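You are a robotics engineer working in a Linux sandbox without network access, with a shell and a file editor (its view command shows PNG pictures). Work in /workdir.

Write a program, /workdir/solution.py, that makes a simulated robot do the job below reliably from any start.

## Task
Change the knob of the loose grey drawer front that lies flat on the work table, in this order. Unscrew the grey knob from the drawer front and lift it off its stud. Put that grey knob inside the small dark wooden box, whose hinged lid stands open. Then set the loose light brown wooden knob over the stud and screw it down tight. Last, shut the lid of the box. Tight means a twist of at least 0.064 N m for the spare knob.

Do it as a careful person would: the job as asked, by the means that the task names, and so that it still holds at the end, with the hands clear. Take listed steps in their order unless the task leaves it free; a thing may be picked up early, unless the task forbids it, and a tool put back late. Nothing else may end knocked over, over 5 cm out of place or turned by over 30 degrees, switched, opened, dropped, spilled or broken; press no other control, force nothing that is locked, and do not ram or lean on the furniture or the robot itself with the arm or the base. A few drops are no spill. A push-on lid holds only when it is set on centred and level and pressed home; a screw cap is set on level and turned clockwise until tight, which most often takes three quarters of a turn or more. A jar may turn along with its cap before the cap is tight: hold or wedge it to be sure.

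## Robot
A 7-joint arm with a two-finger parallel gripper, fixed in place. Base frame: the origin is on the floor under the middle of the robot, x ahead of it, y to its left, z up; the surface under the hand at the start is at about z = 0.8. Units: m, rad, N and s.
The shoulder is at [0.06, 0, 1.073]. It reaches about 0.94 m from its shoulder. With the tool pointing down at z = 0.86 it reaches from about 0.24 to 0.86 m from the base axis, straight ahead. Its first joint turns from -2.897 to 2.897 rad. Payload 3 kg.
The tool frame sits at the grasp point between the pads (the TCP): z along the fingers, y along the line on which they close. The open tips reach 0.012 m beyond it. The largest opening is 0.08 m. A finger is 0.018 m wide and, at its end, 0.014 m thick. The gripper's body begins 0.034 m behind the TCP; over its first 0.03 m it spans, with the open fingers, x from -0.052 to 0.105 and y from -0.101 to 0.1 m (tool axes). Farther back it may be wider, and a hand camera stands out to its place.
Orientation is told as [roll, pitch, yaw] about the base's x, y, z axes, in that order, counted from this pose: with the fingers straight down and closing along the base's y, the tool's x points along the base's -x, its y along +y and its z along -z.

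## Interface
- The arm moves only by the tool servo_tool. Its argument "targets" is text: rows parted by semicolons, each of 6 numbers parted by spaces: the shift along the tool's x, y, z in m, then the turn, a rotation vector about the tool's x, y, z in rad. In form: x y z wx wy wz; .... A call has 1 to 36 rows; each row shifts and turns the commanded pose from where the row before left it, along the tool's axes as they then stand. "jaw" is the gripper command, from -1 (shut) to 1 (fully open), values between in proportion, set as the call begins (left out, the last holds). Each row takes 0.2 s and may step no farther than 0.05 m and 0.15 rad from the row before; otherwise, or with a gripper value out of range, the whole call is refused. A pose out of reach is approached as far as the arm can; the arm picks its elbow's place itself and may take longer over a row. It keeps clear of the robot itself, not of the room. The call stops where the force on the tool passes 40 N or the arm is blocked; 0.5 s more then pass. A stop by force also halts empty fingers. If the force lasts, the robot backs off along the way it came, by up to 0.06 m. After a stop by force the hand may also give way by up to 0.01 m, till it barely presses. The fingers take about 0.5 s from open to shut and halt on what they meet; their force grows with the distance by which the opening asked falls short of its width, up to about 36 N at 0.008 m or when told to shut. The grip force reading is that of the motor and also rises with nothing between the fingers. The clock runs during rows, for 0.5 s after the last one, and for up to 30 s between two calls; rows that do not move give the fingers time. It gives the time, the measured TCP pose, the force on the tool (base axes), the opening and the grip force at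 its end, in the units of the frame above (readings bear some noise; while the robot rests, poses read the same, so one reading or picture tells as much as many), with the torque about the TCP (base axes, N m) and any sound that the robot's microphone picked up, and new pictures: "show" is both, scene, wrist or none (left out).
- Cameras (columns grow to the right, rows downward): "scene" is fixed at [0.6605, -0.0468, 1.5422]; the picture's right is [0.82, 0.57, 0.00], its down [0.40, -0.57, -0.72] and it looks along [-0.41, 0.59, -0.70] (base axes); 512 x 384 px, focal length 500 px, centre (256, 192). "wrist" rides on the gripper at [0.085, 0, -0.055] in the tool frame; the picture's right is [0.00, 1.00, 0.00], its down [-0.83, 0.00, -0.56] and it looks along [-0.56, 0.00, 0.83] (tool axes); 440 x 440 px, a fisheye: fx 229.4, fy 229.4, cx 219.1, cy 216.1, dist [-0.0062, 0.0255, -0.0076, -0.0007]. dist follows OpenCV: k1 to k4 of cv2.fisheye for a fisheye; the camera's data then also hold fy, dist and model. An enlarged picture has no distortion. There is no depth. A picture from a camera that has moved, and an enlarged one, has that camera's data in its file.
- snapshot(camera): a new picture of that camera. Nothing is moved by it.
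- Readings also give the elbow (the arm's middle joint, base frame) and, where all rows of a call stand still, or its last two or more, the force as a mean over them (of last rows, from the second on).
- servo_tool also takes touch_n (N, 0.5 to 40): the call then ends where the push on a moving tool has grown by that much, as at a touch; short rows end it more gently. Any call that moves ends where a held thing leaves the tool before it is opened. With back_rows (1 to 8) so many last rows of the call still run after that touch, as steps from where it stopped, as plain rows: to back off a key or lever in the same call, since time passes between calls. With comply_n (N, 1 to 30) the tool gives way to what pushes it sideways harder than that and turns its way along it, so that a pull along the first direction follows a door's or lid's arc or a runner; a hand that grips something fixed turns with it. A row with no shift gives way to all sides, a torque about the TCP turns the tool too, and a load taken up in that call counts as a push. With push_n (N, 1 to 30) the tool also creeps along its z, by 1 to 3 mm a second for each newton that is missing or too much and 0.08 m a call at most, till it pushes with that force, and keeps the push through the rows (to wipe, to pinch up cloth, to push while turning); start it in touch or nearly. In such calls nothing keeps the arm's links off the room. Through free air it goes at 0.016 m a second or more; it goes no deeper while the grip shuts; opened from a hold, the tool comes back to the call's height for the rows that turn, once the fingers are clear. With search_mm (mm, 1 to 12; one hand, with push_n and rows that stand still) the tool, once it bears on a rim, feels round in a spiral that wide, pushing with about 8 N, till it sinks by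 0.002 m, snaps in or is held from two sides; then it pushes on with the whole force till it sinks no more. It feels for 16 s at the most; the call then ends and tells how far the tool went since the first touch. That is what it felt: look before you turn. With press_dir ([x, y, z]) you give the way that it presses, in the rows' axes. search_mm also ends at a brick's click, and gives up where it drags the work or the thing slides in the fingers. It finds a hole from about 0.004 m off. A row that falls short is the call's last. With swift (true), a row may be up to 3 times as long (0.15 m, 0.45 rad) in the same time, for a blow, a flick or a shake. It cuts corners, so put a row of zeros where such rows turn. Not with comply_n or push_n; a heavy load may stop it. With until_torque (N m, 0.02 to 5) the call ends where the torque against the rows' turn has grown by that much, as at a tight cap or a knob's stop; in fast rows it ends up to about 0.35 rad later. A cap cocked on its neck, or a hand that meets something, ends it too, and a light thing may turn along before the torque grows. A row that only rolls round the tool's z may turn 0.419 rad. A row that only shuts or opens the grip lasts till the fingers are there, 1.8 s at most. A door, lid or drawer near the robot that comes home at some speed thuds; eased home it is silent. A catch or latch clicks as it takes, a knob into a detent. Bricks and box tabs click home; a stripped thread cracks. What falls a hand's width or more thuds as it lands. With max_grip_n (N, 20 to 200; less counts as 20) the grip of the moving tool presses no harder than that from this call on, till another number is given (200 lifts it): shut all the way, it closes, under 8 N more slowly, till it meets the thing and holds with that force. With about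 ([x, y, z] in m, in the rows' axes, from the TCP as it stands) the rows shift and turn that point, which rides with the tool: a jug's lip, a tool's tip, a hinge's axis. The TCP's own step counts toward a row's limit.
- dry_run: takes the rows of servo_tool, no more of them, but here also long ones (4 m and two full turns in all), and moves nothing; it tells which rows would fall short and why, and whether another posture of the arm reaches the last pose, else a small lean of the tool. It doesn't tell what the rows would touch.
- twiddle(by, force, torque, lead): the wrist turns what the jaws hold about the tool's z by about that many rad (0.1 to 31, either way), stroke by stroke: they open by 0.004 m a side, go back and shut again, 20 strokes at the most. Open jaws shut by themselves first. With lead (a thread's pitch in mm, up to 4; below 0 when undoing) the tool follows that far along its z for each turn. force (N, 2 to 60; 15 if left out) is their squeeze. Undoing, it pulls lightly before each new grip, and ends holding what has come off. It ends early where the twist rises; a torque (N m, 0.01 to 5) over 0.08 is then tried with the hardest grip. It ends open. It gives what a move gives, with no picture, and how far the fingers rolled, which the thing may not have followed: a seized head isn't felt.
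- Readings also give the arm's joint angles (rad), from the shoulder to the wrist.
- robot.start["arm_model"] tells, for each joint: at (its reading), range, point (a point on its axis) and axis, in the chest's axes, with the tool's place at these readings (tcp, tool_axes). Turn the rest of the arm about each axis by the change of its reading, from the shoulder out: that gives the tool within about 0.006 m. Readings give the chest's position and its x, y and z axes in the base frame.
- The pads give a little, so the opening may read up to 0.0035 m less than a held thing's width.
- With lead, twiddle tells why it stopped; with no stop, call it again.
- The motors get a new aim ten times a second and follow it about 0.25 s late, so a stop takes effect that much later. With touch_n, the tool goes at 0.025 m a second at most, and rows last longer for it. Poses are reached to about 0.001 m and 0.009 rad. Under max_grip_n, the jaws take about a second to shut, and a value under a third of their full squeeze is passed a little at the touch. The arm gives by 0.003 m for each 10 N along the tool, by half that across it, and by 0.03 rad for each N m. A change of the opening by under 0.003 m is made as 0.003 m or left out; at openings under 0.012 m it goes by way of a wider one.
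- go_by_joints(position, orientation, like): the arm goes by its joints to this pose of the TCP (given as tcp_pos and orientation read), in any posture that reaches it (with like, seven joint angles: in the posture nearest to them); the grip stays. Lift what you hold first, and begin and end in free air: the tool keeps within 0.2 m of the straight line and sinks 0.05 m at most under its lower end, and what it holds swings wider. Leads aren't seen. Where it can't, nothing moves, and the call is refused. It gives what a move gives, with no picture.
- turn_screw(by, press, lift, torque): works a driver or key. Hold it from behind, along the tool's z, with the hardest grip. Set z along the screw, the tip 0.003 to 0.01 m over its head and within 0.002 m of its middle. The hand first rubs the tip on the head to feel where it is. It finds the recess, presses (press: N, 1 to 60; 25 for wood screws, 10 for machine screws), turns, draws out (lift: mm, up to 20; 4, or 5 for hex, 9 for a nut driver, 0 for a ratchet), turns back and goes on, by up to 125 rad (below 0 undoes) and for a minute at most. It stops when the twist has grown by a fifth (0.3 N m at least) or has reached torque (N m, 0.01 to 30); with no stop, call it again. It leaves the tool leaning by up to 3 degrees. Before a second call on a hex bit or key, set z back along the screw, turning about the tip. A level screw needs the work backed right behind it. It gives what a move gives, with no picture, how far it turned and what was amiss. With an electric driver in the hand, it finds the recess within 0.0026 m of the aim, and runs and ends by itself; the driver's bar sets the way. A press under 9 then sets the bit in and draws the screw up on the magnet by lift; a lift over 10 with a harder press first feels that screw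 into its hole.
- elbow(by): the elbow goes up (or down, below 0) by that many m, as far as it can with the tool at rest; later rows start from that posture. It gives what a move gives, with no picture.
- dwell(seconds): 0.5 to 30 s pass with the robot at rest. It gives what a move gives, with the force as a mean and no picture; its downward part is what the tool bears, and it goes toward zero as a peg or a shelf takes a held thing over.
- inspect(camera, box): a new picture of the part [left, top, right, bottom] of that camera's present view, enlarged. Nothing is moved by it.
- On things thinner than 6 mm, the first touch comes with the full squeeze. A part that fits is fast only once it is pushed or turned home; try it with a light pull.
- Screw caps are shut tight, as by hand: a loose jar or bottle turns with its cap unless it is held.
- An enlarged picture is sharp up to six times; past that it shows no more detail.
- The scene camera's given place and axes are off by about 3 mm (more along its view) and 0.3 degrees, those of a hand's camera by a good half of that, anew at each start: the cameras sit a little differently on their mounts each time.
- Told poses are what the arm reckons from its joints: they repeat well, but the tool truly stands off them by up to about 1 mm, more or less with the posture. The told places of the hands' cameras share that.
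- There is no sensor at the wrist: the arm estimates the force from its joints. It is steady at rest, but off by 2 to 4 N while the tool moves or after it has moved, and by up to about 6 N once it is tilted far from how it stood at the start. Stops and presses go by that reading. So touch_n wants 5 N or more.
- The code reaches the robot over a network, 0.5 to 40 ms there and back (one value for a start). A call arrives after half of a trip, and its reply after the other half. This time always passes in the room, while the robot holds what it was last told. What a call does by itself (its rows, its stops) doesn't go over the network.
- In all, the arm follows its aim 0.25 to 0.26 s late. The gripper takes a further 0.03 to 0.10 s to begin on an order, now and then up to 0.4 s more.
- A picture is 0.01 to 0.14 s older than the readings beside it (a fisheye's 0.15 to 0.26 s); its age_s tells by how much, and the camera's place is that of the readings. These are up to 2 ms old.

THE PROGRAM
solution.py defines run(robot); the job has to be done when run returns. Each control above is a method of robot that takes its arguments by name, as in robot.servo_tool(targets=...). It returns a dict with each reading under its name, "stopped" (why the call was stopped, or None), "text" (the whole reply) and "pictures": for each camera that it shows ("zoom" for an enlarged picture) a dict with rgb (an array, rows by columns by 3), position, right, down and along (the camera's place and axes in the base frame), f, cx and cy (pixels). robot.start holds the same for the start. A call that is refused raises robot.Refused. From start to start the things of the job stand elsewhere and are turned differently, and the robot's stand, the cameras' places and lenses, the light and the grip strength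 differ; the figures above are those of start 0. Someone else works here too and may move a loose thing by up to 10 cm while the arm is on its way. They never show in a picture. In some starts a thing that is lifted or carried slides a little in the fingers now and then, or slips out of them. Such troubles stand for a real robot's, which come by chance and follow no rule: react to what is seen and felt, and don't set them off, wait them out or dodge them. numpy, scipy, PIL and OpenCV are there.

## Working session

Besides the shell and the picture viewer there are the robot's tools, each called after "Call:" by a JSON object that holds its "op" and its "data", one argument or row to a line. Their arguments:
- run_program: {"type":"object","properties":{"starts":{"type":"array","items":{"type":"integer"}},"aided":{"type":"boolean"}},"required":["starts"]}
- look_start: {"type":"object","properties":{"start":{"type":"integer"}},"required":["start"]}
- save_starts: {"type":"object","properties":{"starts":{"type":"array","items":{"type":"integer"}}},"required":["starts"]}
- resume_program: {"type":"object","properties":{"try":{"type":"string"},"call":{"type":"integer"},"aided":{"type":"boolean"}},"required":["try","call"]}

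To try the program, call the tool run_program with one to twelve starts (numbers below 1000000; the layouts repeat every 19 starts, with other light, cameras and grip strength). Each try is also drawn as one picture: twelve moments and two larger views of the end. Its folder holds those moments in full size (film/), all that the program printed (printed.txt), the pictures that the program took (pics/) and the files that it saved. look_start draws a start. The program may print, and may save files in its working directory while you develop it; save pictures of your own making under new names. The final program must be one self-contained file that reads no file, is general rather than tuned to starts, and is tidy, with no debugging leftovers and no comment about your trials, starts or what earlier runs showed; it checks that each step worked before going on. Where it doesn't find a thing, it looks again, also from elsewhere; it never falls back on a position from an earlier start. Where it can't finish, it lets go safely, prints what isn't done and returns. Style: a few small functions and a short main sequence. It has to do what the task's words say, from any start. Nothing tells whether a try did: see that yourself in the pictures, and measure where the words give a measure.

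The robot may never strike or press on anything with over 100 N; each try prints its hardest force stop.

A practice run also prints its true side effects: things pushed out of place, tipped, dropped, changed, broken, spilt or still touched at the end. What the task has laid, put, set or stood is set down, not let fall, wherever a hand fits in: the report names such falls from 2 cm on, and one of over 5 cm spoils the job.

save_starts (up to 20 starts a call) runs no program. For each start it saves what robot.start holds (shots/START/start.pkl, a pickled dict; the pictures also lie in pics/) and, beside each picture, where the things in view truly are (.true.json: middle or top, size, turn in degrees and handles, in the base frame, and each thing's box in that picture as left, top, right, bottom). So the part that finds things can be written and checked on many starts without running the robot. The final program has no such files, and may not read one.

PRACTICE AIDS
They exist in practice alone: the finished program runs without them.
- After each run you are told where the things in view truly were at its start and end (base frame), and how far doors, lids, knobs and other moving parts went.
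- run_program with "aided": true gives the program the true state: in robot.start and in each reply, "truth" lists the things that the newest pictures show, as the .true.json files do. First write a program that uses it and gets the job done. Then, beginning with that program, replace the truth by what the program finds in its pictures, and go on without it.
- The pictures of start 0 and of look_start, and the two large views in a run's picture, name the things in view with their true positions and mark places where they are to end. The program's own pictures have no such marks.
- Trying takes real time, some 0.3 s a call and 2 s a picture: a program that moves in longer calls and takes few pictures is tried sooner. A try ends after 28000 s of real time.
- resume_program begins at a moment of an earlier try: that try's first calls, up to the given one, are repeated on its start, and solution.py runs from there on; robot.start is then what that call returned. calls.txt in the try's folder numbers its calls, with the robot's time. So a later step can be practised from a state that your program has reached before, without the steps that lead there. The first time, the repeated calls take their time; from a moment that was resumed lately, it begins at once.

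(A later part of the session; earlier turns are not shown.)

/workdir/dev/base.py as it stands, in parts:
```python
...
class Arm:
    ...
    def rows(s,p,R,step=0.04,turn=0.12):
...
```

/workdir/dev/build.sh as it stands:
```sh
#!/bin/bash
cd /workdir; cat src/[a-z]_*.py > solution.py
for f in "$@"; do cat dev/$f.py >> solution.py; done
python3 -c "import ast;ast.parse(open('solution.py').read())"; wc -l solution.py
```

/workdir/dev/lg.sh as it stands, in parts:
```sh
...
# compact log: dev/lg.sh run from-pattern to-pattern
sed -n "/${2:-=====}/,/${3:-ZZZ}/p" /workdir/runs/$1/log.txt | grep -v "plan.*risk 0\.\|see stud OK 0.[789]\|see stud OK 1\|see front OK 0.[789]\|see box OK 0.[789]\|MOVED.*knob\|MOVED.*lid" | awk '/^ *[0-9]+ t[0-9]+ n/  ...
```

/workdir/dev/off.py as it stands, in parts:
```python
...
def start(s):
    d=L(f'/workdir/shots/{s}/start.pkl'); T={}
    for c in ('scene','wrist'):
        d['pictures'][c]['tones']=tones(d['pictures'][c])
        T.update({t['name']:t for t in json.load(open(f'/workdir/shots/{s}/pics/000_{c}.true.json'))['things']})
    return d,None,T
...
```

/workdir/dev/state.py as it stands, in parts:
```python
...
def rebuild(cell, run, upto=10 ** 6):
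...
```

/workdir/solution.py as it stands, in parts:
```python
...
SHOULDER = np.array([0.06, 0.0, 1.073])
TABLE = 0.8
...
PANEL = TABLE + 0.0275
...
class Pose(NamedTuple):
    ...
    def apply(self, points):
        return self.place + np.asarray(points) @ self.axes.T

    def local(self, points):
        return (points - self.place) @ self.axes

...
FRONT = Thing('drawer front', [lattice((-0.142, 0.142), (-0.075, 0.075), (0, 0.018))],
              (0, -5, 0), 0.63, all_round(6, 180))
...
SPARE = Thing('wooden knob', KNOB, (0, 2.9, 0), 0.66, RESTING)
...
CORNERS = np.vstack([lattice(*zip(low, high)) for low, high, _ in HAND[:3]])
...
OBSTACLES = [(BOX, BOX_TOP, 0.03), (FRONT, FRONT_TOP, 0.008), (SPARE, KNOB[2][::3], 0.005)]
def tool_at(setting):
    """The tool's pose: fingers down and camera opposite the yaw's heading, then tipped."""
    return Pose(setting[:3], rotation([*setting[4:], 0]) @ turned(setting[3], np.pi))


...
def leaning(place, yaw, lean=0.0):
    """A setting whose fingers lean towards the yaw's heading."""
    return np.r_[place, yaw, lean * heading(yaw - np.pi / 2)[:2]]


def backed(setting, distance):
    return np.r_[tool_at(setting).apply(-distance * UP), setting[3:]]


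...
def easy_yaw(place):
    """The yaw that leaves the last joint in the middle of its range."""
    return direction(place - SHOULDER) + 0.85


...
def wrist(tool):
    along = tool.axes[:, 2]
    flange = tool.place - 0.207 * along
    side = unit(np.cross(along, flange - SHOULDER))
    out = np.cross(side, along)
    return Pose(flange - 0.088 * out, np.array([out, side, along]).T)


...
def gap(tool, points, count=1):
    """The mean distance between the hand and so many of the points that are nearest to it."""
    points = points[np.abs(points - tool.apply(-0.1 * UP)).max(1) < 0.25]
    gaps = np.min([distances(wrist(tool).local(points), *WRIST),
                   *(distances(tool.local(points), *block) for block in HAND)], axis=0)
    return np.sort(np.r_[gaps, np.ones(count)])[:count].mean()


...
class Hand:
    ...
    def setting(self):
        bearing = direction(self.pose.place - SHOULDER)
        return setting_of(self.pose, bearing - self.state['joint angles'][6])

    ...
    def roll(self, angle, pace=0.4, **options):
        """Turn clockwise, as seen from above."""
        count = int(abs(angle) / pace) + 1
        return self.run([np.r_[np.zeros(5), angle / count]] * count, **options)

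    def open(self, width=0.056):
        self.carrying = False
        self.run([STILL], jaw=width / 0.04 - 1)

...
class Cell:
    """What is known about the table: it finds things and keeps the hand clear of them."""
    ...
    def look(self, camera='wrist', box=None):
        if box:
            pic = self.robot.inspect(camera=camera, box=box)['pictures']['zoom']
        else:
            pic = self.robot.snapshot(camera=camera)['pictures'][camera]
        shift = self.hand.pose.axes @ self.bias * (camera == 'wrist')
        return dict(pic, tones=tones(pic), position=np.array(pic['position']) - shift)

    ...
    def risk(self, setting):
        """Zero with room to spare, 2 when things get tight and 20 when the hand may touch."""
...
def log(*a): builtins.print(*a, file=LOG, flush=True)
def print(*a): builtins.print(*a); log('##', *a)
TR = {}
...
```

```bash
cd /workdir; grep -v "plan\| n3  \|see front" runs/042_start504/log.txt | cut -c1-170 | sed 's/; the commanded.*//' 
```

```text
   see box NONE 0.54/0.48 err 7.4 1.0 0.0
   see box OK 0.75/0.53 err -2.7 3.0 0.0
   see box OK 0.82/0.59 err 0.9 0.6 0.0
   see spare OK 0.82/0.40 err 229.0 30.9 -27.5 tilt 0/180
  2 t605 n1 {'jaw': 0.3999999999999999} [0.2834, 0.6259, 0.9047] [0.0, 0.0, -2.103] F [0.86, 0.05, -0.59] M T 0.0 w 0.0562 q7 -3.238  
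  3 t606 n2  [0.2834, 0.6259, 0.9047] [0.0, 0.0, -2.103] F [0.87, 0.05, -0.61] M T 0.0 w 0.0562 q7 -3.238  
  4 t608 n6  [0.2898, 0.6228, 1.0406] [0.0, 0.002, -2.112] F [1.1, 0.1, -0.6]  T 0.0 w 0.0562 q7 -3.163  
  6 pic p01 wrist
  7 t618 n36  [0.4805, 0.6628, 0.8869] [0.0, 0.002, 1.259] F [0.5, 0.3, 0.7]  T 0.07 w 0.0562 q7 -0.538  
  9 pic p02 zoom
   see spare NONE 0.07/0.00 err 241.4 61.8 -24.3 tilt 155/180
 10 t628 n36  [0.3201, 0.5653, 1.2512] [0.0, 0.004, -2.731] F [0.5, 0.8, -1.3]  T 0.0 w 0.0562 q7 -2.59  
 11 t630 n7  [0.32, 0.5637, 1.2512] [-0.004, -0.003, -2.006] F [3.5, 0.7, 0.6]  T -0.02 w 0.0562 q7 -3.29  
 13 pic p03 wrist
   see spare OK 0.85/0.74 err 5.6 4.2 0.0 tilt 0/180
 14 t646 n18  [0.256, 0.6353, 0.9151] [0.005, -0.002, 2.318] F [2.5, -0.3, -0.7]  T 0.09 w 0.0562 q7 -1.461  
 16 pic p04 zoom
   see spare OK 0.79/0.00 err -3.8 1.5 0.0 tilt 180/180
 17 t652 n19  [0.2213, 0.6052, 0.8915] [-0.008, 0.7, -2.354] F [2.2, -0.7, 1.7]  T 0.19 w 0.0562 q7 -2.517  
 19 pic p05 zoom
   see spare OK 0.82/0.00 err -2.6 -2.7 3.2 tilt 155/180
 20 t661 n35  [0.2717, 0.6526, 0.8991] [0.0, 0.499, 0.822] F [3.4, 0.2, -0.4]  T -0.21 w 0.0562 q7 0.124  
 22 pic p06 zoom
   see spare OK 0.87/0.00 err -3.6 1.5 3.2 tilt 155/180
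 24 t667 n12 {'touch_n': 7} [0.2511, 0.636, 0.8462] [0.002, 0.499, 0.831] F [0.5, 0.8, 0.3]  T 0.06 w 0.0562 q7 0.051  
 25 t668 n1 {'jaw': -1, 'max_grip_n': 30} [0.2511, 0.636, 0.8463] [0.002, 0.499, 0.831] F [0.52, 0.79, 0.27] M T 0.06 w 0.0344 q7 0.051  
 26 t670 n7  [0.2677, 0.6534, 0.8904] [-0.007, 0.504, 0.82] F [2.3, 1.0, -0.8]  T -0.19 w 0.0344 q7 0.127  
   held tilt 154.95827855963455
 29 t677 n14  [0.2278, 0.6767, 0.889] [0.003, -0.499, 0.066] F [1.7, -0.2, 1.2]  T 0.1 w 0.0344 q7 1.096  
 31 t681 n18 {'touch_n': 7} [0.2279, 0.6767, 0.8504] [0.004, -0.497, 0.068] F [1.7, 1.1, 1.7]  T -0.04 w 0.0344 q7 1.103  stopped in row 14: the force on the tool changed
   release tilt 98
 32 t682 n1 {'jaw': 0.3999999999999999} [0.2279, 0.6767, 0.8503] [0.004, -0.497, 0.068] F [1.88, 1.23, 1.13] M T -0.04 w 0.0564 q7 1.103  
 33 t684 n5  [0.1993, 0.6737, 0.9028] [0.004, -0.497, 0.068] F [2.4, 2.4, 0.6]  T -0.04 w 0.0564 q7 1.178  
   MOVED spare knob [0.252, 0.632, 0.845] 46.0 -> [0.246, 0.678, 0.845] -1.0 180 None
 34 pic p07 wrist
   aside -> ([0.246, 0.678, 0.845], 180)
 35 t692 n36  [0.1988, 0.6737, 0.9028] [0.017, 0.007, -2.027] F [2.4, 1.0, 0.4]  T 0.09 w 0.0564 q7 -3.149  
 36 t694 n8  [0.2853, 0.6291, 1.04] [0.006, 0.002, -1.904] F [3.1, 0.4, -1.3]  T -0.01 w 0.0564 q7 -3.348  
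 38 pic p08 wrist
 39 t699 n9  [0.3201, 0.5639, 1.2514] [0.002, 0.0, -2.007] F [3.4, 1.6, -0.6]  T 0.01 w 0.0564 q7 -3.271  
 41 pic p09 wrist
   see spare OK 0.86/0.00 err 5.9 3.2 0.0 tilt 0/180
 42 t719 n35  [0.2537, 0.6822, 0.9135] [-0.007, 0.0, 1.943] F [1.5, -1.3, 0.4]  T -0.04 w 0.0564 q7 -1.011  
 44 pic p10 zoom
   see spare OK 0.76/0.00 err -3.6 3.5 0.0 tilt 180/180
 45 t723 n9  [0.2302, 0.6933, 0.903] [0.0, 0.3, 2.363] F [2.3, 0.8, 0.1]  T -0.11 w 0.0564 q7 -1.215  
 47 pic p11 zoom
   see spare OK 0.82/0.00 err -2.6 2.3 0.0 tilt 180/180
 48 t726 n4  [0.2342, 0.6892, 0.8839] [0.0, 0.3, 2.361] F [1.2, -0.4, 0.3]  T -0.02 w 0.0564 q7 -1.223  
 49 t729 n13 {'touch_n': 7} [0.244, 0.6794, 0.8452] [0.002, 0.302, 2.352] F [2.6, 0.3, 1.5]  T -0.01 w 0.0564 q7 -1.223  
 50 t730 n1 {'jaw': -1, 'max_grip_n': 30} [0.2439, 0.6794, 0.8451] [0.002, 0.302, 2.352] F [2.56, 0.33, 1.42] M T -0.02 w 0.0348 q7 -1.223  
 51 t732 n7  [0.2332, 0.691, 0.8928] [0.002, 0.302, 2.362] F [2.2, 0.5, -0.3]  T -0.09 w 0.0348 q7 -1.213  
   held tilt 179.89059445106795
 54 t741 n24  [0.2304, 0.6703, 0.8885] [0.0, -0.602, 1.272] F [2.4, -0.8, 0.6]  T 0.19 w 0.0348 q7 -0.972  
 56 t745 n17 {'touch_n': 7} [0.2301, 0.67, 0.849] [0.0, -0.6, 1.271] F [3.0, 0.2, 2.9]  T 0.31 w 0.0348 q7 -1.093  stopped in row 13: the force on the tool changed by as 
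   release tilt 128
 57 t746 n1 {'jaw': 0.3999999999999999} [0.2301, 0.6699, 0.849] [0.0, -0.6, 1.271] F [3.02, 0.15, 2.71] M T 0.31 w 0.0556 q7 -1.093  
 58 t748 n6  [0.2198, 0.6366, 0.8988] [0.0, -0.602, 1.272] F [2.8, 0.5, 0.2]  T 0.25 w 0.0556 q7 -1.059  
 59 pic p12 wrist
   aside -> ([0.235, 0.685, 0.845], 180)
 60 t753 n26  [0.2843, 0.6305, 1.0403] [-0.002, -0.003, -2.105] F [1.1, -0.2, -0.1]  T -0.02 w 0.0556 q7 -3.159  
 62 pic p13 wrist
 63 t759 n11  [0.3189, 0.564, 1.2511] [0.005, 0.002, -2.002] F [2.8, -1.5, 1.9]  T -0.06 w 0.0556 q7 -3.274  
 65 pic p14 wrist
   see spare OK 0.84/0.73 err 5.6 2.1 0.0 tilt 0/180
 66 t776 n17  [0.2387, 0.6873, 0.9145] [0.0, -0.005, 2.461] F [2.2, 0.4, -0.3]  T 0.05 w 0.0556 q7 -1.51  
 68 pic p15 zoom
   see spare OK 0.81/0.00 err -4.7 1.1 0.0 tilt 180/180
 69 t782 n17  [0.2181, 0.6733, 0.9024] [0.009, 0.298, -2.297] F [3.9, -0.5, 1.8]  T 0.25 w 0.0556 q7 -2.857  
 71 pic p16 zoom
   see spare OK 0.81/0.00 err -1.3 -2.3 0.0 tilt 180/180
 72 t785 n4  [0.2263, 0.6735, 0.8833] [0.004, 0.304, -2.3] F [0.9, -0.5, 1.1]  T 0.13 w 0.0556 q7 -2.883  
 73 t788 n12 {'touch_n': 7} [0.2326, 0.6837, 0.8456] [-0.002, 0.299, -2.311] F [1.9, -0.7, 2.2]  T 0.16 w 0.0556 q7 -2.901  
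 74 t789 n1 {'jaw': -1, 'max_grip_n': 30} [0.2325, 0.6837, 0.8456] [-0.002, 0.299, -2.311] F [1.86, -0.68, 2.23] M T 0.16 w 0.0348 q7 -2.901  
 75 t791 n7  [0.2243, 0.6713, 0.8932] [-0.003, 0.298, -2.302] F [2.4, -0.9, -0.9]  T 0.14 w 0.0348 q7 -2.883  
   held tilt 179.92074287412876
 78 t802 n36  [0.2325, 0.6693, 0.89] [0.0, -0.599, 1.269] F [1.6, 0.4, 2.8]  T 0.16 w 0.0344 q7 -0.986  
 80 t806 n17 {'touch_n': 7} [0.2323, 0.6696, 0.8492] [0.0, -0.602, 1.269] F [1.5, 0.7, 0.5]  T 0.21 w 0.0344 q7 -1.086  stopped in row 14: the force on the tool changed b
   release tilt 128
 81 t807 n1 {'jaw': 0.3999999999999999} [0.2322, 0.6687, 0.8492] [0.0, -0.602, 1.269] F [1.61, 0.12, 0.6] M T 0.13 w 0.0564 q7 -1.089  
 82 t809 n6  [0.2225, 0.6368, 0.8987] [0.0, -0.602, 1.269] F [1.8, 0.3, -1.1]  T 0.22 w 0.0564 q7 -1.063  
 83 pic p17 wrist
   aside -> ([0.237, 0.684, 0.845], 180)
 84 t815 n26  [0.2822, 0.6287, 1.0409] [0.007, 0.0, -2.098] F [2.2, -0.3, -0.5]  T 0.05 w 0.0564 q7 -3.203  
 86 pic p18 wrist
 87 t820 n11  [0.3205, 0.5637, 1.2512] [-0.002, 0.0, -2.002] F [1.9, 1.8, 0.0]  T 0.06 w 0.0564 q7 -3.309  
 89 pic p19 wrist
   see spare OK 0.84/0.75 err 5.9 3.0 0.0 tilt 0/180
 90 t838 n23  [0.2444, 0.6871, 0.9146] [0.0, 0.004, 1.759] F [2.3, 1.6, 1.0]  T 0.02 w 0.0564 q7 -0.874  
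 92 pic p20 zoom
   see spare OK 0.77/0.00 err -3.5 4.3 0.0 tilt 180/180
 93 t844 n11  [0.2368, 0.6843, 0.9056] [-0.005, -0.096, 2.37] F [2.1, -0.6, 0.2]  T -0.02 w 0.0564 q7 -1.52  
 95 pic p21 zoom
   see spare OK 0.82/0.00 err -4.8 2.5 0.0 tilt 180/180
 97 t850 n13 {'touch_n': 7} [0.2324, 0.686, 0.8458] [0.003, -0.101, 2.381] F [2.0, -0.7, 1.9]  T 0.03 w 0.0564 q7 -1.559  
 98 t851 n1 {'jaw': -1, 'max_grip_n': 30} [0.2323, 0.686, 0.8458] [0.003, -0.101, 2.379] F [2.03, -0.68, 1.94] M T 0.04 w 0.0348 q7 -1.559  
 99 t853 n7  [0.2354, 0.683, 0.8953] [-0.003, -0.094, 2.372] F [0.7, 0.1, 1.1]  T 0.0 w 0.0348 q7 -1.522  
   held tilt 179.47282057916772
102 t860 n17  [0.2271, 0.6747, 0.8895] [-0.003, 0.696, -3.119] F [1.9, 1.2, -0.3]  T -0.13 w 0.0348 q7 -1.742  
104 t864 n17 {'touch_n': 7} [0.228, 0.6752, 0.8439] [-0.002, 0.707, -3.108] F [2.2, 0.9, 1.2]  T -0.06 w 0.0348 q7 -1.709  stopped in row 15: the force on the tool change
   release tilt 134
105 t865 n1 {'jaw': 0.3999999999999999} [0.228, 0.6753, 0.844] [-0.002, 0.707, -3.11] F [2.13, 1.17, 1.16] M T -0.08 w 0.0558 q7 -1.709  
106 t867 n5  [0.1887, 0.6739, 0.8895] [0.008, 0.705, -3.11] F [3.1, 1.0, -0.3]  T -0.02 w 0.0558 q7 -1.552  
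107 pic p22 wrist
   aside -> ([0.231, 0.673, 0.847], 139)
108 t871 n14  [0.2841, 0.6277, 1.04] [-0.003, 0.002, -2.205] F [3.5, -0.5, -0.7]  T 0.07 w 0.0558 q7 -3.039  
110 pic p23 wrist
111 t876 n11  [0.3201, 0.565, 1.2521] [0.005, -0.004, -2.004] F [1.5, 1.0, -1.0]  T 0.0 w 0.0558 q7 -3.255  
113 pic p24 wrist
   see spare OK 0.79/0.00 err 2.8 4.4 1.2 tilt 155/139
114 t893 n13  [0.2386, 0.6768, 0.9055] [-0.002, -0.001, -3.014] F [2.3, -0.4, 1.2]  T 0.08 w 0.0558 q7 -2.253  
116 pic p25 zoom
   see spare OK 0.75/0.00 err -1.5 0.5 1.2 tilt 155/139
117 t896 n4  [0.2331, 0.6735, 0.8861] [0.0, 0.007, -3.021] F [3.9, 0.9, 0.9]  T 0.12 w 0.0558 q7 -2.248  
118 t899 n13 {'touch_n': 7} [0.2329, 0.6744, 0.8462] [0.0, -0.002, -3.021] F [3.4, -1.7, 2.5]  T 0.1 w 0.0558 q7 -2.286  
119 t900 n1 {'jaw': -1, 'max_grip_n': 30} [0.2331, 0.6744, 0.8463] [0.002, -0.002, -3.021] F [1.91, -0.36, 1.83] M T 0.04 w 0.0348 q7 -2.285  
120 t902 n7  [0.2323, 0.6742, 0.8957] [0.002, -0.002, -3.021] F [1.2, -0.3, -0.8]  T -0.1 w 0.0348 q7 -2.265  
   held tilt 154.6986046853223
123 t909 n25  [0.3343, 0.5837, 0.8948] [-0.003, 0.154, 2.377] F [1.0, -1.2, -0.5]  T 0.0 w 0.0 q7 -1.576  stopped in row 20: the held thing left the tool
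## stopped in row 20: the held thing left the tool
125 t911 n1 {'jaw': 0.3999999999999999} [0.3341, 0.5838, 0.8947] [-0.004, 0.153, 2.379] F [1.23, -1.02, -0.72] M T 0.02 w 0.0556 q7 -1.576  
```

```bash
cd /workdir; dev/build.sh probe state resume; cat >> solution.py <<'EOF'
RUN='041_start501'
SCRIPT='''
def tell():
    cell.look(); log('   >>> front', TR['spare drawer front']['yaw'], 'knob', TR['spare knob']['yaw'], TR['spare knob']['centre'], 'hand', round(np.degrees(hand.setting[3])))
log(robot.start['text']); 
import types
tell.__globals__.update(cell=cell, hand=hand); tell()
for _ in range(14):
    hand.roll(0.35, pace=0.18, until_torque=0.18); tell()
'''
EOF
grep -ho "tilt [0-9]*/[0-9]*" runs/*/log.txt | cut -d/ -f2 | sort -n | uniq -c | awk '{printf "%s:%s ", $2, $1}'
cat > /tmp/o504.py <<'EOF'
import sys; sys.path.insert(0,'/workdir')
exec(''.join(open(f).read() for f in sorted(__import__('glob').glob('/workdir/src/[a-z]_*.py')))); exec(open('/workdir/dev/state.py').read())
np.set_printoptions(precision=2,suppress=True,linewidth=200)
cell=Cell.__new__(Cell); cell.known={}; cell.lots=np.random.default_rng(0); cell.blocked=[]; cell.tried=[]
class H: pose=Pose(np.zeros(3))
cell.hand=H
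rebuild(cell,'041_start504'); cell.known.pop(SPARE.name)
def terms(s):
    tool=tool_at(s)
    w=[(0.03 - gap(tool, cell.clutter, 4)) / 0.02,(TABLE + 0.015 - tool.apply(CORNERS)[:, 2].min()) / 0.008,(abs(norm(wrist(tool).place - SHOULDER) - 0.448) - 0.258) / 0.008,(abs(s[3] - easy_yaw(tool.place)) - 2.68) / 0.06]
    for thing, top, margin in OBSTACLES:
        if thing.name in cell.known: w.append(2 - 2 * gap(tool, cell.known[thing.name].apply(top)) / margin)
    return np.maximum(w,0)
for sx in -.07,.07:
  p=cell.known[FRONT.name].apply([sx,0,PANEL-TABLE+.018]); print(p)
  for lean in -.8,-.7,-.6,-.5,-.3,.3,.5,.6,.7,.8:
    o=[(max(cell.risk(s),cell.risk(backed(s,.06))),s) for t in np.linspace(-2.5,2.5,51) for s in [leaning(p,easy_yaw(p)+t,lean)]]
    r,s=min(o,key=lambda a:a[0]); print(lean,round(r,2),round(s[3]-easy_yaw(p),1),terms(s),terms(backed(s,.06)))
c=cell.clutter; f=cell.known[FRONT.name]; l=f.local(c); m=(abs(l[:,0])<.2)&(abs(l[:,1])<.15); print(m.sum(), np.unique(l[m][:,2].round(3),return_counts=True))
EOF
python3 /tmp/o504.py
```

```text
1248 solution.py
0:667 1:17 2:2 3:2 4:3 6:1 67:513 68:154 139:40 155:56 177:15 180:81 [0.34 0.57 0.85]
-0.8 0.01 0.4 [0.   0.   0.   0.   0.   0.09] [0. 0. 0. 0. 0. 0.]
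-0.7 0.0 0.4 [0. 0. 0. 0. 0. 0.] [0. 0. 0. 0. 0. 0.]
-0.6 0.0 0.4 [0. 0. 0. 0. 0. 0.] [0. 0. 0. 0. 0. 0.]
-0.5 0.03 0.4 [0.   0.   0.   0.   0.   0.17] [0. 0. 0. 0. 0. 0.]
-0.3 0.66 0.4 [0.   0.   0.   0.   0.   0.68] [0. 0. 0. 0. 0. 0.]
0.3 1.16 2.0 [0.   0.   0.   0.   0.02 0.83] [0. 0. 0. 0. 0. 0.]
0.5 0.15 2.0 [0.   0.   0.   0.   0.   0.36] [0. 0. 0. 0. 0. 0.]
0.6 0.11 1.9 [0.   0.   0.   0.   0.   0.32] [0.   0.   0.09 0.   0.   0.  ]
0.7 14.27 0.6 [0.   1.2  0.   0.   1.02 1.57] [0.   0.   0.   0.   0.45 0.  ]
0.8 105.63 0.5 [0.   2.47 0.   0.   1.83 2.54] [0. 0. 0. 0. 1. 0.]
[0.24 0.67 0.85]
-0.8 0.04 1.8 [0.  0.  0.  0.  0.  0.2] [0. 0. 0. 0. 0. 0.]
-0.7 0.0 1.8 [0.   0.   0.   0.   0.   0.06] [0. 0. 0. 0. 0. 0.]
-0.6 0.0 0.2 [0. 0. 0. 0. 0. 0.] [0. 0. 0. 0. 0. 0.]
-0.5 0.03 0.2 [0.   0.   0.   0.   0.   0.18] [0. 0. 0. 0. 0. 0.]
-0.3 0.7 0.2 [0.   0.   0.   0.   0.   0.69] [0. 0. 0. 0. 0. 0.]
0.3 0.7 0.2 [0.   0.   0.   0.   0.   0.69] [0. 0. 0. 0. 0. 0.]
0.5 0.16 -1.4 [0.   0.   0.   0.   0.   0.38] [0. 0. 0. 0. 0. 0.]
0.6 0.01 -1.4 [0.   0.   0.   0.   0.   0.11] [0. 0. 0. 0. 0. 0.]
0.7 4.9 -1.4 [0.   1.2  0.   0.   0.   0.88] [0. 0. 0. 0. 0. 0.]
0.8 86.67 -1.4 [0.   2.47 0.   0.   0.   2.47] [0. 0. 0. 0. 0. 0.]
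47 (array([0.04, 0.06, 0.07, 0.09, 0.22, 0.23, 0.25, 0.27, 0.28, 0.29]), array([19, 11,  5,  1,  1,  1,  2,  2,  1,  4]))
```

Call:
{"op": "resume_program", "data": {
  "try": "041_start501",
  "call": 579,
  "aided": true
}}

```text
start 501: the program ran to its end; ended at 1034 s after 30 calls; force stops 0; side effects: knob is still touched; picture: runs/043_start501/film.png
truly, at the start (base frame, m): spare drawer front middle [0.59, 0.285, 0.82], turned 90.0 degrees; wooden knob middle [0.59, 0.285, 0.845], turned 90.0 degrees; keepsake box middle [0.558, -0.059, 0.837], turned -100.0 degrees; keepsake box lid middle [0.623, -0.07, 0.925], turned to 100.0 degrees (shut 0.0, open 100.0); wood chip middle [0.53, -0.152, 0.802], turned 17.0 degrees
truly, at the end (base frame, m): spare drawer front middle [0.583, 0.281, 0.82], turned 26.0 degrees; wooden knob middle [0.546, -0.057, 0.825], turned 17.0 degrees; keepsake box middle [0.558, -0.059, 0.837], turned -100.0 degrees; keepsake box lid middle [0.623, -0.07, 0.925], turned to 100.0 degrees (shut 0.0, open 100.0); spare knob middle [0.583, 0.281, 0.845], turned 36.0 degrees; cleaning sponge middle [0.752, 0.389, 0.816]; linen spray bottle trigger middle [0.849, 0.2, 0.98], turned to -0.0 degrees (shut 0.0, open 20.0); linen spray bottle middle [0.88, 0.2, 0.912], turned 0.0 degrees; pressing mat middle [0.665, 0.66, 0.806], turned 0.0 degrees; linen dresser mat middle [0.667, 0.662, 0.813], its own corners [[0.504, 0.492, 0.815], [0.8, 0.487, 0.813], [0.816, 0.814, 0.815], [0.52, 0.819, 0.813]], 100% lying open; desk fan middle [0.96, 0.395, 0.999], turned -90.0 degrees; wood chip middle [0.69, -0.125, 0.802], turned 105.0 degrees; wood chip middle [0.53, -0.152, 0.802], turned 17.0 degrees
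truly, parts that move: keepsake box lid turns from 0 (shut) to 100 (open) degrees: 100 at the start, 100 to 100 on the way, 100 at the end; desk fan vanes turns from 0 (shut) to 180 (open) degrees: 0 at the start, 0 to 0 on the way, 0 at the end; linen spray bottle trigger turns from 0 (shut) to 20 (open) degrees: -0 at the start, -0 to -0 on the way, -0 at the end; surface cleaner bottle trigger turns from 0 (shut) to 20 (open) degrees: -0 at the start, -0 to -0 on the way, -0 at the end; desk fan speed dial turns from 0 (shut) to 120 (open) degrees: 0 at the start, 0 to 0 on the way, 0 at the end
```

```bash
cd /workdir; grep -v "plan\|see \|pic p" runs/043_start501/log.txt | cut -c1-200 | sed 's/; the commanded.*//' 
```

```text
t: 989.9
tcp_pos: [0.5823, 0.281, 0.8546]
orientation: [0.002, 0.002, -2.749]
contact_force: [-2.0, -1.7, 7.5]
torque: [0.03, 0.0, 0.25]
gripper_width: 0.035
gripper_force: 17.4
joint angles: [-0.026, 0.517, 0.525, 2.046, -0.408, 0.679, -2.768]
elbow: [0.2788, 0.0361, 1.312]
joints allow a turn about the tool's z of: [5.76, -1.222]
chest position: [-0.0004, -0.0001, 1.073]
chest axes: [[1.0, 0.0, 0.0002], [0.0, 1.0, 0.0001], [-0.0002, -0.0001, 1.0]]
   >>> front 90.0 knob -121.0 [0.583, 0.282, 0.845] hand 202
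  2 t1021 n2 {'until_torque': 0.18} [0.5827, 0.2813, 0.8545] [0.002, 0.002, -3.096] F [0.5, -0.6, 6.5]  T -0.04 w 0.035 q7 -2.454  
   >>> front 90.0 knob -141.0 [0.583, 0.282, 0.845] hand 183
  4 t1022 n2 {'until_torque': 0.18} [0.5828, 0.2813, 0.8545] [0.0, -0.004, 2.84] F [0.2, -1.6, 7.2]  T -0.03 w 0.035 q7 -2.143  
   >>> front 90.0 knob -161.0 [0.583, 0.282, 0.845] hand 163
  6 t1023 n2 {'until_torque': 0.18} [0.5828, 0.2814, 0.8544] [0.0, 0.0, 2.484] F [1.0, 1.3, 6.8]  T 0.07 w 0.035 q7 -1.817  
   >>> front 90.0 knob 178.0 [0.583, 0.282, 0.845] hand 142
  8 t1024 n2 {'until_torque': 0.18} [0.5829, 0.2815, 0.8546] [0.0, 0.0, 2.136] F [2.0, 2.4, 7.0]  T 0.04 w 0.035 q7 -1.499  
   >>> front 90.0 knob 158.0 [0.583, 0.282, 0.845] hand 122
 10 t1025 n2 {'until_torque': 0.18} [0.583, 0.2815, 0.8545] [0.0, -0.002, 1.789] F [0.9, 2.6, 7.3]  T -0.05 w 0.035 q7 -1.201  
   >>> front 90.0 knob 138.0 [0.583, 0.282, 0.845] hand 103
 12 t1026 n2 {'until_torque': 0.18} [0.5831, 0.2815, 0.8545] [0.0, 0.0, 1.434] F [-0.2, 1.0, 4.8]  T -0.08 w 0.035 q7 -0.874  
   >>> front 90.0 knob 118.0 [0.583, 0.282, 0.845] hand 82
 14 t1027 n2 {'until_torque': 0.18} [0.5832, 0.2814, 0.8544] [0.002, -0.002, 1.096] F [1.0, -2.0, 1.1]  T 0.0 w 0.035 q7 -0.567  stopped in row 2: the torque grew by the amount asked
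   >>> front 90.0 knob 99.0 [0.583, 0.282, 0.845] hand 63
 16 t1028 n2 {'until_torque': 0.18} [0.5832, 0.2812, 0.8543] [0.0, -0.003, 0.928] F [1.1, -0.8, 1.7]  T 0.04 w 0.0347 q7 -0.412  stopped in row 2: the torque grew by the amount asked
   >>> front 90.0 knob 102.0 [0.583, 0.282, 0.845] hand 53
 18 t1029 n2 {'until_torque': 0.18} [0.5833, 0.2811, 0.8543] [0.0, -0.004, 0.756] F [1.1, -0.3, 0.8]  T 0.14 w 0.0345 q7 -0.251  stopped in row 2: the torque grew by the amount asked
   >>> front 82.0 knob 94.0 [0.583, 0.281, 0.845] hand 43
 20 t1030 n2 {'until_torque': 0.18} [0.5834, 0.2808, 0.8542] [0.0, -0.006, 0.408] F [0.9, -1.5, -1.3]  T 0.0 w 0.0345 q7 0.066  
   >>> front 72.0 knob 75.0 [0.583, 0.281, 0.845] hand 23
 22 t1031 n2 {'until_torque': 0.18} [0.5833, 0.281, 0.8541] [0.002, -0.005, 0.384] F [1.5, -0.2, 1.5]  T 0.08 w 0.0345 q7 0.091  stopped in row 2: the torque grew by the amount asked
   >>> front 66.0 knob 76.0 [0.583, 0.282, 0.845] hand 22
 24 t1032 n2 {'until_torque': 0.18} [0.5835, 0.2805, 0.8541] [0.002, -0.005, 0.037] F [1.2, -2.4, 1.8]  T 0.1 w 0.0345 q7 0.408  
   >>> front 53.0 knob 57.0 [0.583, 0.281, 0.845] hand 2
 26 t1033 n2 {'until_torque': 0.18} [0.5835, 0.2805, 0.8541] [0.0, -0.005, -0.309] F [0.5, -2.4, 0.8]  T 0.11 w 0.0345 q7 0.726  
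   >>> front 34.0 knob 37.0 [0.583, 0.281, 0.845] hand -18
 28 t1034 n2 {'until_torque': 0.18} [0.5833, 0.2807, 0.854] [0.002, -0.003, -0.358] F [1.3, -0.4, 1.8]  T 0.03 w 0.0347 q7 0.771  stopped in row 2: the torque grew by the amount asked
   >>> front 26.0 knob 36.0 [0.583, 0.281, 0.845] hand -21
```

```bash
cd /workdir; python3 - <<'EOF'
import glob,re,numpy as np,collections
D=[];rows=[];ex=[]
for r in sorted(glob.glob('runs/038_start*')):
    L=open(r+'/log.txt').read().split('\n')
    for i,l in enumerate(L):
        if 'until_torque' in l:
            T=lambda s: float(re.search(r' T (-?[\d.]+)',s)[1])
            m=re.search(r'stopped in row (\d+)',l)
            if m: rows.append(int(m[1])); ex.append((r[-3:],int(m[1]),T(L[i-1]),T(l)))
            else: D.append((T(L[i-1]),T(l)))
D=np.array(D); d=D[:,1]-D[:,0]
print(len(D),len(rows)); print('end-start',np.percentile(d,[0,2,10,25,50,75,90,100]).round(2))
print('start',np.percentile(D[:,0],[0,2,10,25,50,75,90,100]).round(2)); print('end',np.percentile(D[:,1],[0,2,10,25,50,75,90,100]).round(2))
print(sorted(collections.Counter(rows).items())); print(ex[:60])
EOF
grep -n -B6 -A12 "until_torque" runs/038_start408/log.txt | sed -n 60,130p | cut -c1-200 | sed 's/; the commanded.*//'
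```

```text
220 106
end-start [-0.31 -0.21 -0.13 -0.07 -0.01  0.04  0.09  0.18]
start [-0.14 -0.1  -0.07 -0.03  0.02  0.09  0.15  0.31]
end [-0.16 -0.15 -0.1  -0.04  0.01  0.07  0.13  0.25]
[(2, 3), (3, 15), (4, 13), (5, 6), (6, 4), (7, 9), (8, 4), (9, 7), (10, 5), (11, 4), (12, 3), (13, 8), (14, 1), (15, 2), (16, 2), (17, 2), (18, 2), (19, 1), (20, 2), (21, 1), (22, 3), (23, 2), (24, 7)]
[('400', 5, -0.16, 0.09), ('400', 9, -0.16, 0.04), ('400', 8, -0.11, 0.09), ('400', 21, -0.17, -0.03), ('400', 4, -0.19, -0.1), ('400', 7, -0.12, -0.04), ('400', 9, -0.13, 0.08), ('400', 12, -0.02, -0.05), ('401', 23, 0.05, 0.23), ('401', 9, -0.01, 0.09), ('401', 10, 0.02, 0.25), ('401', 8, 0.03, 0.14), ('401', 9, 0.0, 0.1), ('401', 13, 0.09, 0.15), ('402', 4, -0.18, -0.1), ('402', 7, -0.16, 0.07), ('402', 13, -0.12, -0.02), ('403', 13, -0.13, 0.08), ('403', 4, -0.17, 0.0), ('403', 11, -0.06, -0.01), ('403', 22, -0.03, 0.04), ('404', 4, 0.02, 0.08), ('404', 3, -0.03, 0.15), ('404', 5, 0.05, 0.17), ('404', 9, 0.02, 0.13), ('404', 24, 0.11, 0.29), ('404', 3, -0.05, 0.0), ('404', 4, -0.03, 0.12), ('404', 11, 0.08, 0.11), ('404', 7, -0.02, 0.12), ('404', 3, -0.02, 0.18), ('404', 7, -0.05, 0.14), ('404', 2, -0.1, 0.19), ('404', 8, 0.04, 0.12), ('404', 3, -0.1, 0.07), ('404', 6, 0.01, 0.02), ('404', 3, -0.05, 0.13), ('404', 16, 0.16, 0.2), ('405', 3, -0.03, 0.12), ('405', 6, 0.01, 0.15), ('405', 3, -0.05, 0.12), ('405', 3, 0.02, 0.07), ('405', 3, -0.04, -0.03), ('405', 4, -0.03, 0.2), ('405', 23, 0.08, 0.03), ('405', 10, 0.08, -0.01), ('405', 24, 0.11, 0.24), ('405', 22, 0.07, 0.2), ('405', 7, 0.06, 0.16), ('405', 4, 0.03, 0.24), ('405', 10, 0.08, 0.09), ('405', 3, -0.03, 0.11), ('405', 3, 0.04, 0.05), ('405', 6, 0.0, 0.19), ('405', 24, 0.08, 0.3), ('405', 8, 0.22, 0.18), ('406', 5, -0.15, -0.02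), ('406', 20, -0.11, -0.13), ('407', 11, -0.04, 0.17), ('407', 5, -0.13, -0.02)]
397-312 t552 n3  [0.3133, 0.652, 0.8631] [0.0, 0.003, -2.142] F [0.8, -2.6, 5.4]  T -0.01 w 0.035 q7 -2.848  
398:313 t558 n24 {'until_torque': 0.18} [0.3144, 0.6523, 0.8626] [0.004, 0.0, -0.061] F [1.2, 1.8, 4.7]  T -0.07 w 0.035 q7 0.972  
399-314 t559 n1 {'jaw': 0.3999999999999999} [0.3145, 0.6523, 0.8626] [0.002, 0.0, -0.065] F [0.31, -0.39, 0.61] M T -0.1 w 0.0559 q7 0.976  
400-315 t562 n11  [0.3125, 0.6518, 0.8599] [-0.002, 0.003, -2.12] F [1.2, -0.3, -0.9]  T -0.13 w 0.0559 q7 -2.873  
401-316 t563 n3  [0.3143, 0.6527, 0.8628] [0.0, 0.002, -2.136] F [2.2, 1.3, -2.0]  T 0.04 w 0.0559 q7 -2.859  
402-317 t564 n1 {'jaw': -1, 'max_grip_n': 20} [0.3143, 0.6526, 0.8627] [0.0, 0.0, -2.143] F [1.46, 0.83, -1.64] M T -0.06 w 0.0346 q7 -2.852  
403-318 t565 n3  [0.3143, 0.6527, 0.8627] [0.0, 0.001, -2.143] F [0.6, -1.4, 4.0]  T -0.05 w 0.0346 q7 -2.852  
404:319 t571 n24 {'until_torque': 0.18} [0.3133, 0.6525, 0.8619] [-0.002, -0.002, -0.058] F [-0.1, -2.0, 2.9]  T -0.01 w 0.0346 q7 0.981  
405-320 t572 n1 {'jaw': 0.3999999999999999} [0.3138, 0.6522, 0.8594] [-0.004, 0.0, -0.058] F [0.74, -1.57, 0.37] M T -0.05 w 0.0555 q7 0.979  
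406-321 t574 n11  [0.3141, 0.6527, 0.8597] [0.007, 0.0, -2.131] F [3.4, 0.7, -1.7]  T -0.07 w 0.0555 q7 -2.852  
407-322 t576 n3  [0.3123, 0.653, 0.8617] [-0.003, 0.0, -2.138] F [2.2, 1.3, -0.9]  T -0.16 w 0.0555 q7 -2.85  
408-323 t577 n1 {'jaw': -1, 'max_grip_n': 20} [0.3126, 0.6529, 0.8618] [-0.001, 0.0, -2.138] F [2.64, 1.19, -0.66] M T -0.16 w 0.0346 q7 -2.85  
409-324 t578 n3  [0.3126, 0.6529, 0.8617] [-0.001, 0.002, -2.138] F [1.8, -1.1, 4.8]  T -0.18 w 0.0346 q7 -2.848  
410:325 t584 n24 {'until_torque': 0.18} [0.3129, 0.6533, 0.8609] [0.005, -0.007, 1.723] F [2.2, 0.2, 1.0]  T 0.04 w 0.0346 q7 -0.66  stopped in row 15: the torque grew by the amount asked; the command
411-326 t584 n1 {'jaw': 0.3999999999999999} [0.3129, 0.6533, 0.8609] [0.005, -0.007, 1.723] F [1.58, 0.29, 0.57] M T 0.02 w 0.0555 q7 -0.66  
412-327 t586 n3  [0.3125, 0.6526, 0.8622] [-0.002, 0.0, 1.721] F [1.0, -0.1, 0.4]  T -0.14 w 0.0555 q7 -0.651  
413-328 t587 n1 {'jaw': -1, 'max_grip_n': 30} [0.3128, 0.6526, 0.8623] [-0.002, 0.0, 1.723] F [1.59, -0.36, -0.16] M T -0.16 w 0.0346 q7 -0.653  
414-329 t589 n7  [0.3127, 0.6526, 0.8623] [0.0, 0.0, 1.592] F [0.7, 0.1, 0.9]  T -0.11 w 0.0346 q7 -0.532  
415-330 t590 n1 {'jaw': 0.3999999999999999} [0.3127, 0.6526, 0.8623] [0.0, 0.0, 1.592] F [0.45, 0.22, 0.84] M T -0.12 w 0.0562 q7 -0.532  
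416-   twist 0.01
417-331 t591 n1 {'jaw': 0.3999999999999999} [0.3127, 0.6526, 0.8623] [0.0, 0.0, 1.592] F [0.42, 0.26, 0.82] M T -0.12 w 0.0562 q7 -0.532  
418-332 t592 n3  [0.3127, 0.6526, 0.8612] [0.0, 0.0, 1.592] F [-0.4, 2.1, 0.1]  T -0.03 w 0.0562 q7 -0.532  
419-333 t593 n1 {'jaw': -1, 'max_grip_n': 30} [0.3127, 0.6525, 0.8612] [0.0, 0.0, 1.593] F [-0.37, 2.08, 0.13] M T -0.03 w 0.0346 q7 -0.532  
420-334 t595 n7  [0.3126, 0.6525, 0.8612] [0.001, -0.002, 1.461] F [1.5, 0.1, 0.7]  T -0.17 w 0.0346 q7 -0.412  
421-335 t596 n1 {'jaw': 0.3999999999999999} [0.3126, 0.6526, 0.8612] [0.001, -0.002, 1.461] F [1.61, 0.2, 0.68] M T -0.16 w 0.0562 q7 -0.412  
422-   twist -0.01
423-336 t597 n1 {'jaw': 0.3999999999999999} [0.3126, 0.6526, 0.8612] [0.001, -0.002, 1.461] F [1.6, 0.23, 0.67] M T -0.17 w 0.0562 q7 -0.412  
424-337 t599 n7  [0.313, 0.6524, 0.8607] [0.004, -0.002, -2.131] F [1.1, 0.7, -1.2]  T -0.02 w 0.0562 q7 -2.861  
425-338 t600 n3  [0.312, 0.6528, 0.862] [-0.005, 0.0, -2.135] F [2.6, -0.2, -0.2]  T 0.0 w 0.0562 q7 -2.861  
426-339 t601 n1 {'jaw': -1, 'max_grip_n': 20} [0.3121, 0.6527, 0.8619] [-0.005, 0.0, -2.135] F [2.73, -0.22, 0.01] M T 0.05 w 0.0346 q7 -2.862  
427-340 t602 n3  [0.3121, 0.6528, 0.8619] [-0.009, 0.0, -2.135] F [2.2, -1.6, 3.7]  T 0.05 w 0.0346 q7 -2.864  
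428:341 t608 n24 {'until_torque': 0.18} [0.3127, 0.653, 0.8612] [0.005, 0.003, -0.054] F [1.4, 0.1, 4.4]  T 0.14 w 0.0346 q7 0.962  
429-342 t609 n1 {'jaw': 0.3999999999999999} [0.3127, 0.653, 0.861] [0.005, 0.003, -0.052] F [2.38, 0.85, 0.58] M T 0.13 w 0.0555 q7 0.962  
430-343 t612 n11  [0.3117, 0.6525, 0.8598] [0.0, 0.004, -2.129] F [2.5, -0.3, 1.8]  T -0.07 w 0.0555 q7 -2.859  
431-344 t613 n3  [0.3137, 0.6525, 0.8604] [-0.002, 0.002, -2.139] F [0.7, 0.9, -0.2]  T -0.06 w 0.0555 q7 -2.854  
432-345 t614 n1 {'jaw': -1, 'max_grip_n': 20} [0.3134, 0.6525, 0.8606] [-0.002, -0.003, -2.138] F [0.64, 0.49, -0.09] M T -0.17 w 0.035 q7 -2.855  
433-346 t615 n3  [0.3134, 0.6526, 0.8605] [-0.002, -0.003, -2.138] F [0.0, -2.0, 5.3]  T -0.15 w 0.035 q7 -2.855  
434:347 t619 n24 {'until_torque': 0.18} [0.3136, 0.6523, 0.8602] [0.002, -0.007, 2.091] F [-0.4, 0.9, -0.7]  T -0.05 w 0.035 q7 -0.998  stopped in row 13: the torque grew by the amount asked; the comm
435-348 t620 n1 {'jaw': 0.3999999999999999} [0.3137, 0.6523, 0.8602] [0.002, -0.007, 2.089] F [0.22, 0.32, -0.67] M T -0.06 w 0.0559 q7 -0.998  
436-349 t621 n3  [0.3128, 0.653, 0.8614] [-0.001, 0.002, 2.089] F [1.5, 0.4, 1.1]  T -0.04 w 0.0559 q7 -0.99  
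437-350 t622 n1 {'jaw': -1, 'max_grip_n': 30} [0.3129, 0.6531, 0.8614] [0.0, 0.002, 2.089] F [1.31, 0.58, 0.87] M T 0.01 w 0.035 q7 -0.99  
438-351 t624 n7  [0.3125, 0.6526, 0.8614] [-0.002, 0.002, 1.96] F [3.4, 0.3, 0.2]  T -0.09 w 0.035 q7 -0.871  
439-352 t625 n1 {'jaw': 0.3999999999999999} [0.3125, 0.6526, 0.8613] [-0.002, 0.002, 1.96] F [3.15, 0.34, -0.04] M T -0.08 w 0.0559 q7 -0.871  
440-   twist -0.01
441-353 t626 n1 {'jaw': 0.3999999999999999} [0.3125, 0.6526, 0.8614] [-0.002, 0.002, 1.96] F [3.02, 0.28, -0.07] M T -0.07 w 0.0559 q7 -0.871  
442-354 t627 n3  [0.3125, 0.6526, 0.8604] [-0.002, 0.002, 1.96] F [2.7, 1.2, 1.8]  T -0.05 w 0.0559 q7 -0.871  
443-355 t628 n1 {'jaw': -1, 'max_grip_n': 30} [0.3126, 0.6527, 0.8605] [-0.002, 0.002, 1.96] F [2.85, 1.22, 1.82] M T -0.05 w 0.035 q7 -0.871  
444-356 t630 n7  [0.3127, 0.6527, 0.8604] [0.0, 0.002, 1.836] F [0.2, 0.1, 0.3]  T -0.17 w 0.035 q7 -0.756  
445-357 t631 n1 {'jaw': 0.3999999999999999} [0.3127, 0.6527, 0.8604] [0.0, 0.002, 1.827] F [0.05, -0.15, 0.4] M T -0.08 w 0.0559 q7 -0.747  
446-   twist -0.09
447-358 t632 n1 {'jaw': 0.3999999999999999} [0.3127, 0.6527, 0.8604] [0.0, 0.002, 1.827] F [0.0, -0.21, 0.46] M T -0.08 w 0.0559 q7 -0.747  
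448-359 t633 n6  [0.3128, 0.6526, 0.861] [0.004, 0.0, -2.121] F [0.9, 1.2, 0.6]  T -0.06 w 0.0559 q7 -2.873  
449-360 t634 n3  [0.3124, 0.6528, 0.8609] [-0.007, 0.0, -2.138] F [2.3, 1.4, 0.9]  T -0.3 w 0.0559 q7 -2.864  
450-361 t636 n1 {'jaw': -1, 'max_grip_n': 20} [0.3125, 0.6529, 0.861] [-0.007, 0.0, -2.138] F [2.19, 1.38, 0.87] M T -0.26 w 0.035 q7 -2.864  
451-362 t637 n3  [0.3125, 0.6529, 0.861] [-0.007, 0.002, -2.138] F [1.3, -0.8, 6.3]  T -0.26 w 0.035 q7 -2.862  
452:363 t638 n24 {'until_torque': 0.18} [0.3129, 0.6525, 0.861] [-0.005, 0.002, -2.24] F [1.8, -0.2, -0.5]  T -0.07 w 0.035 q7 -2.763  stopped in row 2: the torque grew by the amount asked; the comman
453-364 t639 n1 {'jaw': 0.3999999999999999} [0.3129, 0.6525, 0.861] [-0.005, 0.001, -2.248] F [2.19, -0.04, -0.35] M T -0.04 w 0.0559 q7 -2.754  
454-365 t640 n3  [0.3129, 0.6525, 0.861] [-0.005, 0.001, -2.248] F [1.9, 0.5, -0.4]  T -0.02 w 0.0559 q7 -2.754  
455-366 t641 n1 {'jaw': -1, 'max_grip_n': 30} [0.3125, 0.6531, 0.8612] [-0.005, 0.001, -2.248] F [1.64, -0.41, -0.71] M T -0.06 w 0.035 q7 -2.754  
456-367 t643 n7  [0.3125, 0.653, 0.8612] [-0.004, 0.002, -2.377] F [2.3, -1.1, -1.2]  T 0.05 w 0.035 q7 -2.632  
457-368 t644 n1 {'jaw': 0.3999999999999999} [0.3125, 0.6531, 0.8612] [-0.004, 0.002, -2.377] F [1.99, -0.93, -1.22] M T 0.05 w 0.0559 q7 -2.632  
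458-   twist 0.00
459-369 t645 n1 {'jaw': 0.3999999999999999} [0.3125, 0.6531, 0.8612] [-0.004, 0.002, -2.377] F [1.92, -0.89, -1.19] M T 0.05 w 0.0559 q7 -2.632  
460-370 t646 n3  [0.3133, 0.6524, 0.8603] [-0.004, 0.002, -2.377] F [1.0, -1.4, -1.3]  T -0.09 w 0.0559 q7 -2.634  
461-371 t648 n1 {'jaw': -1, 'max_grip_n': 30} [0.3129, 0.6529, 0.8606] [0.003, 0.002, -2.377] F [1.35, 0.4, -0.64] M T -0.04 w 0.035 q7 -2.628  
462-372 t650 n7  [0.3129, 0.6529, 0.8606] [0.004, 0.002, -2.501] F [2.1, -0.3, 0.1]  T -0.06 w 0.035 q7 -2.513  
463-373 t651 n1 {'jaw': 0.3999999999999999} [0.313, 0.6529, 0.8606] [0.004, 0.002, -2.501] F [1.98, -0.25, 0.09] M T -0.05 w 0.0559 q7 -2.513  
464-   twist -0.01
465-374 t651 n1 {'jaw': 0.3999999999999999} [0.313, 0.6529, 0.8606] [0.004, 0.002, -2.501] F [1.98, -0.22, 0.12] M T -0.05 w 0.0559 q7 -2.513  
466-375 t652 n1  [0.3133, 0.6524, 0.8605] [0.005, 0.002, -2.136] F [1.5, -0.9, -1.1]  T -0.03 w 0.0559 q7 -2.854  
467-376 t653 n3  [0.3124, 0.653, 0.8616] [-0.005, -0.005, -2.138] F [0.5, -0.2, -0.6]  T 0.03 w 0.0559 q7 -2.861  
```

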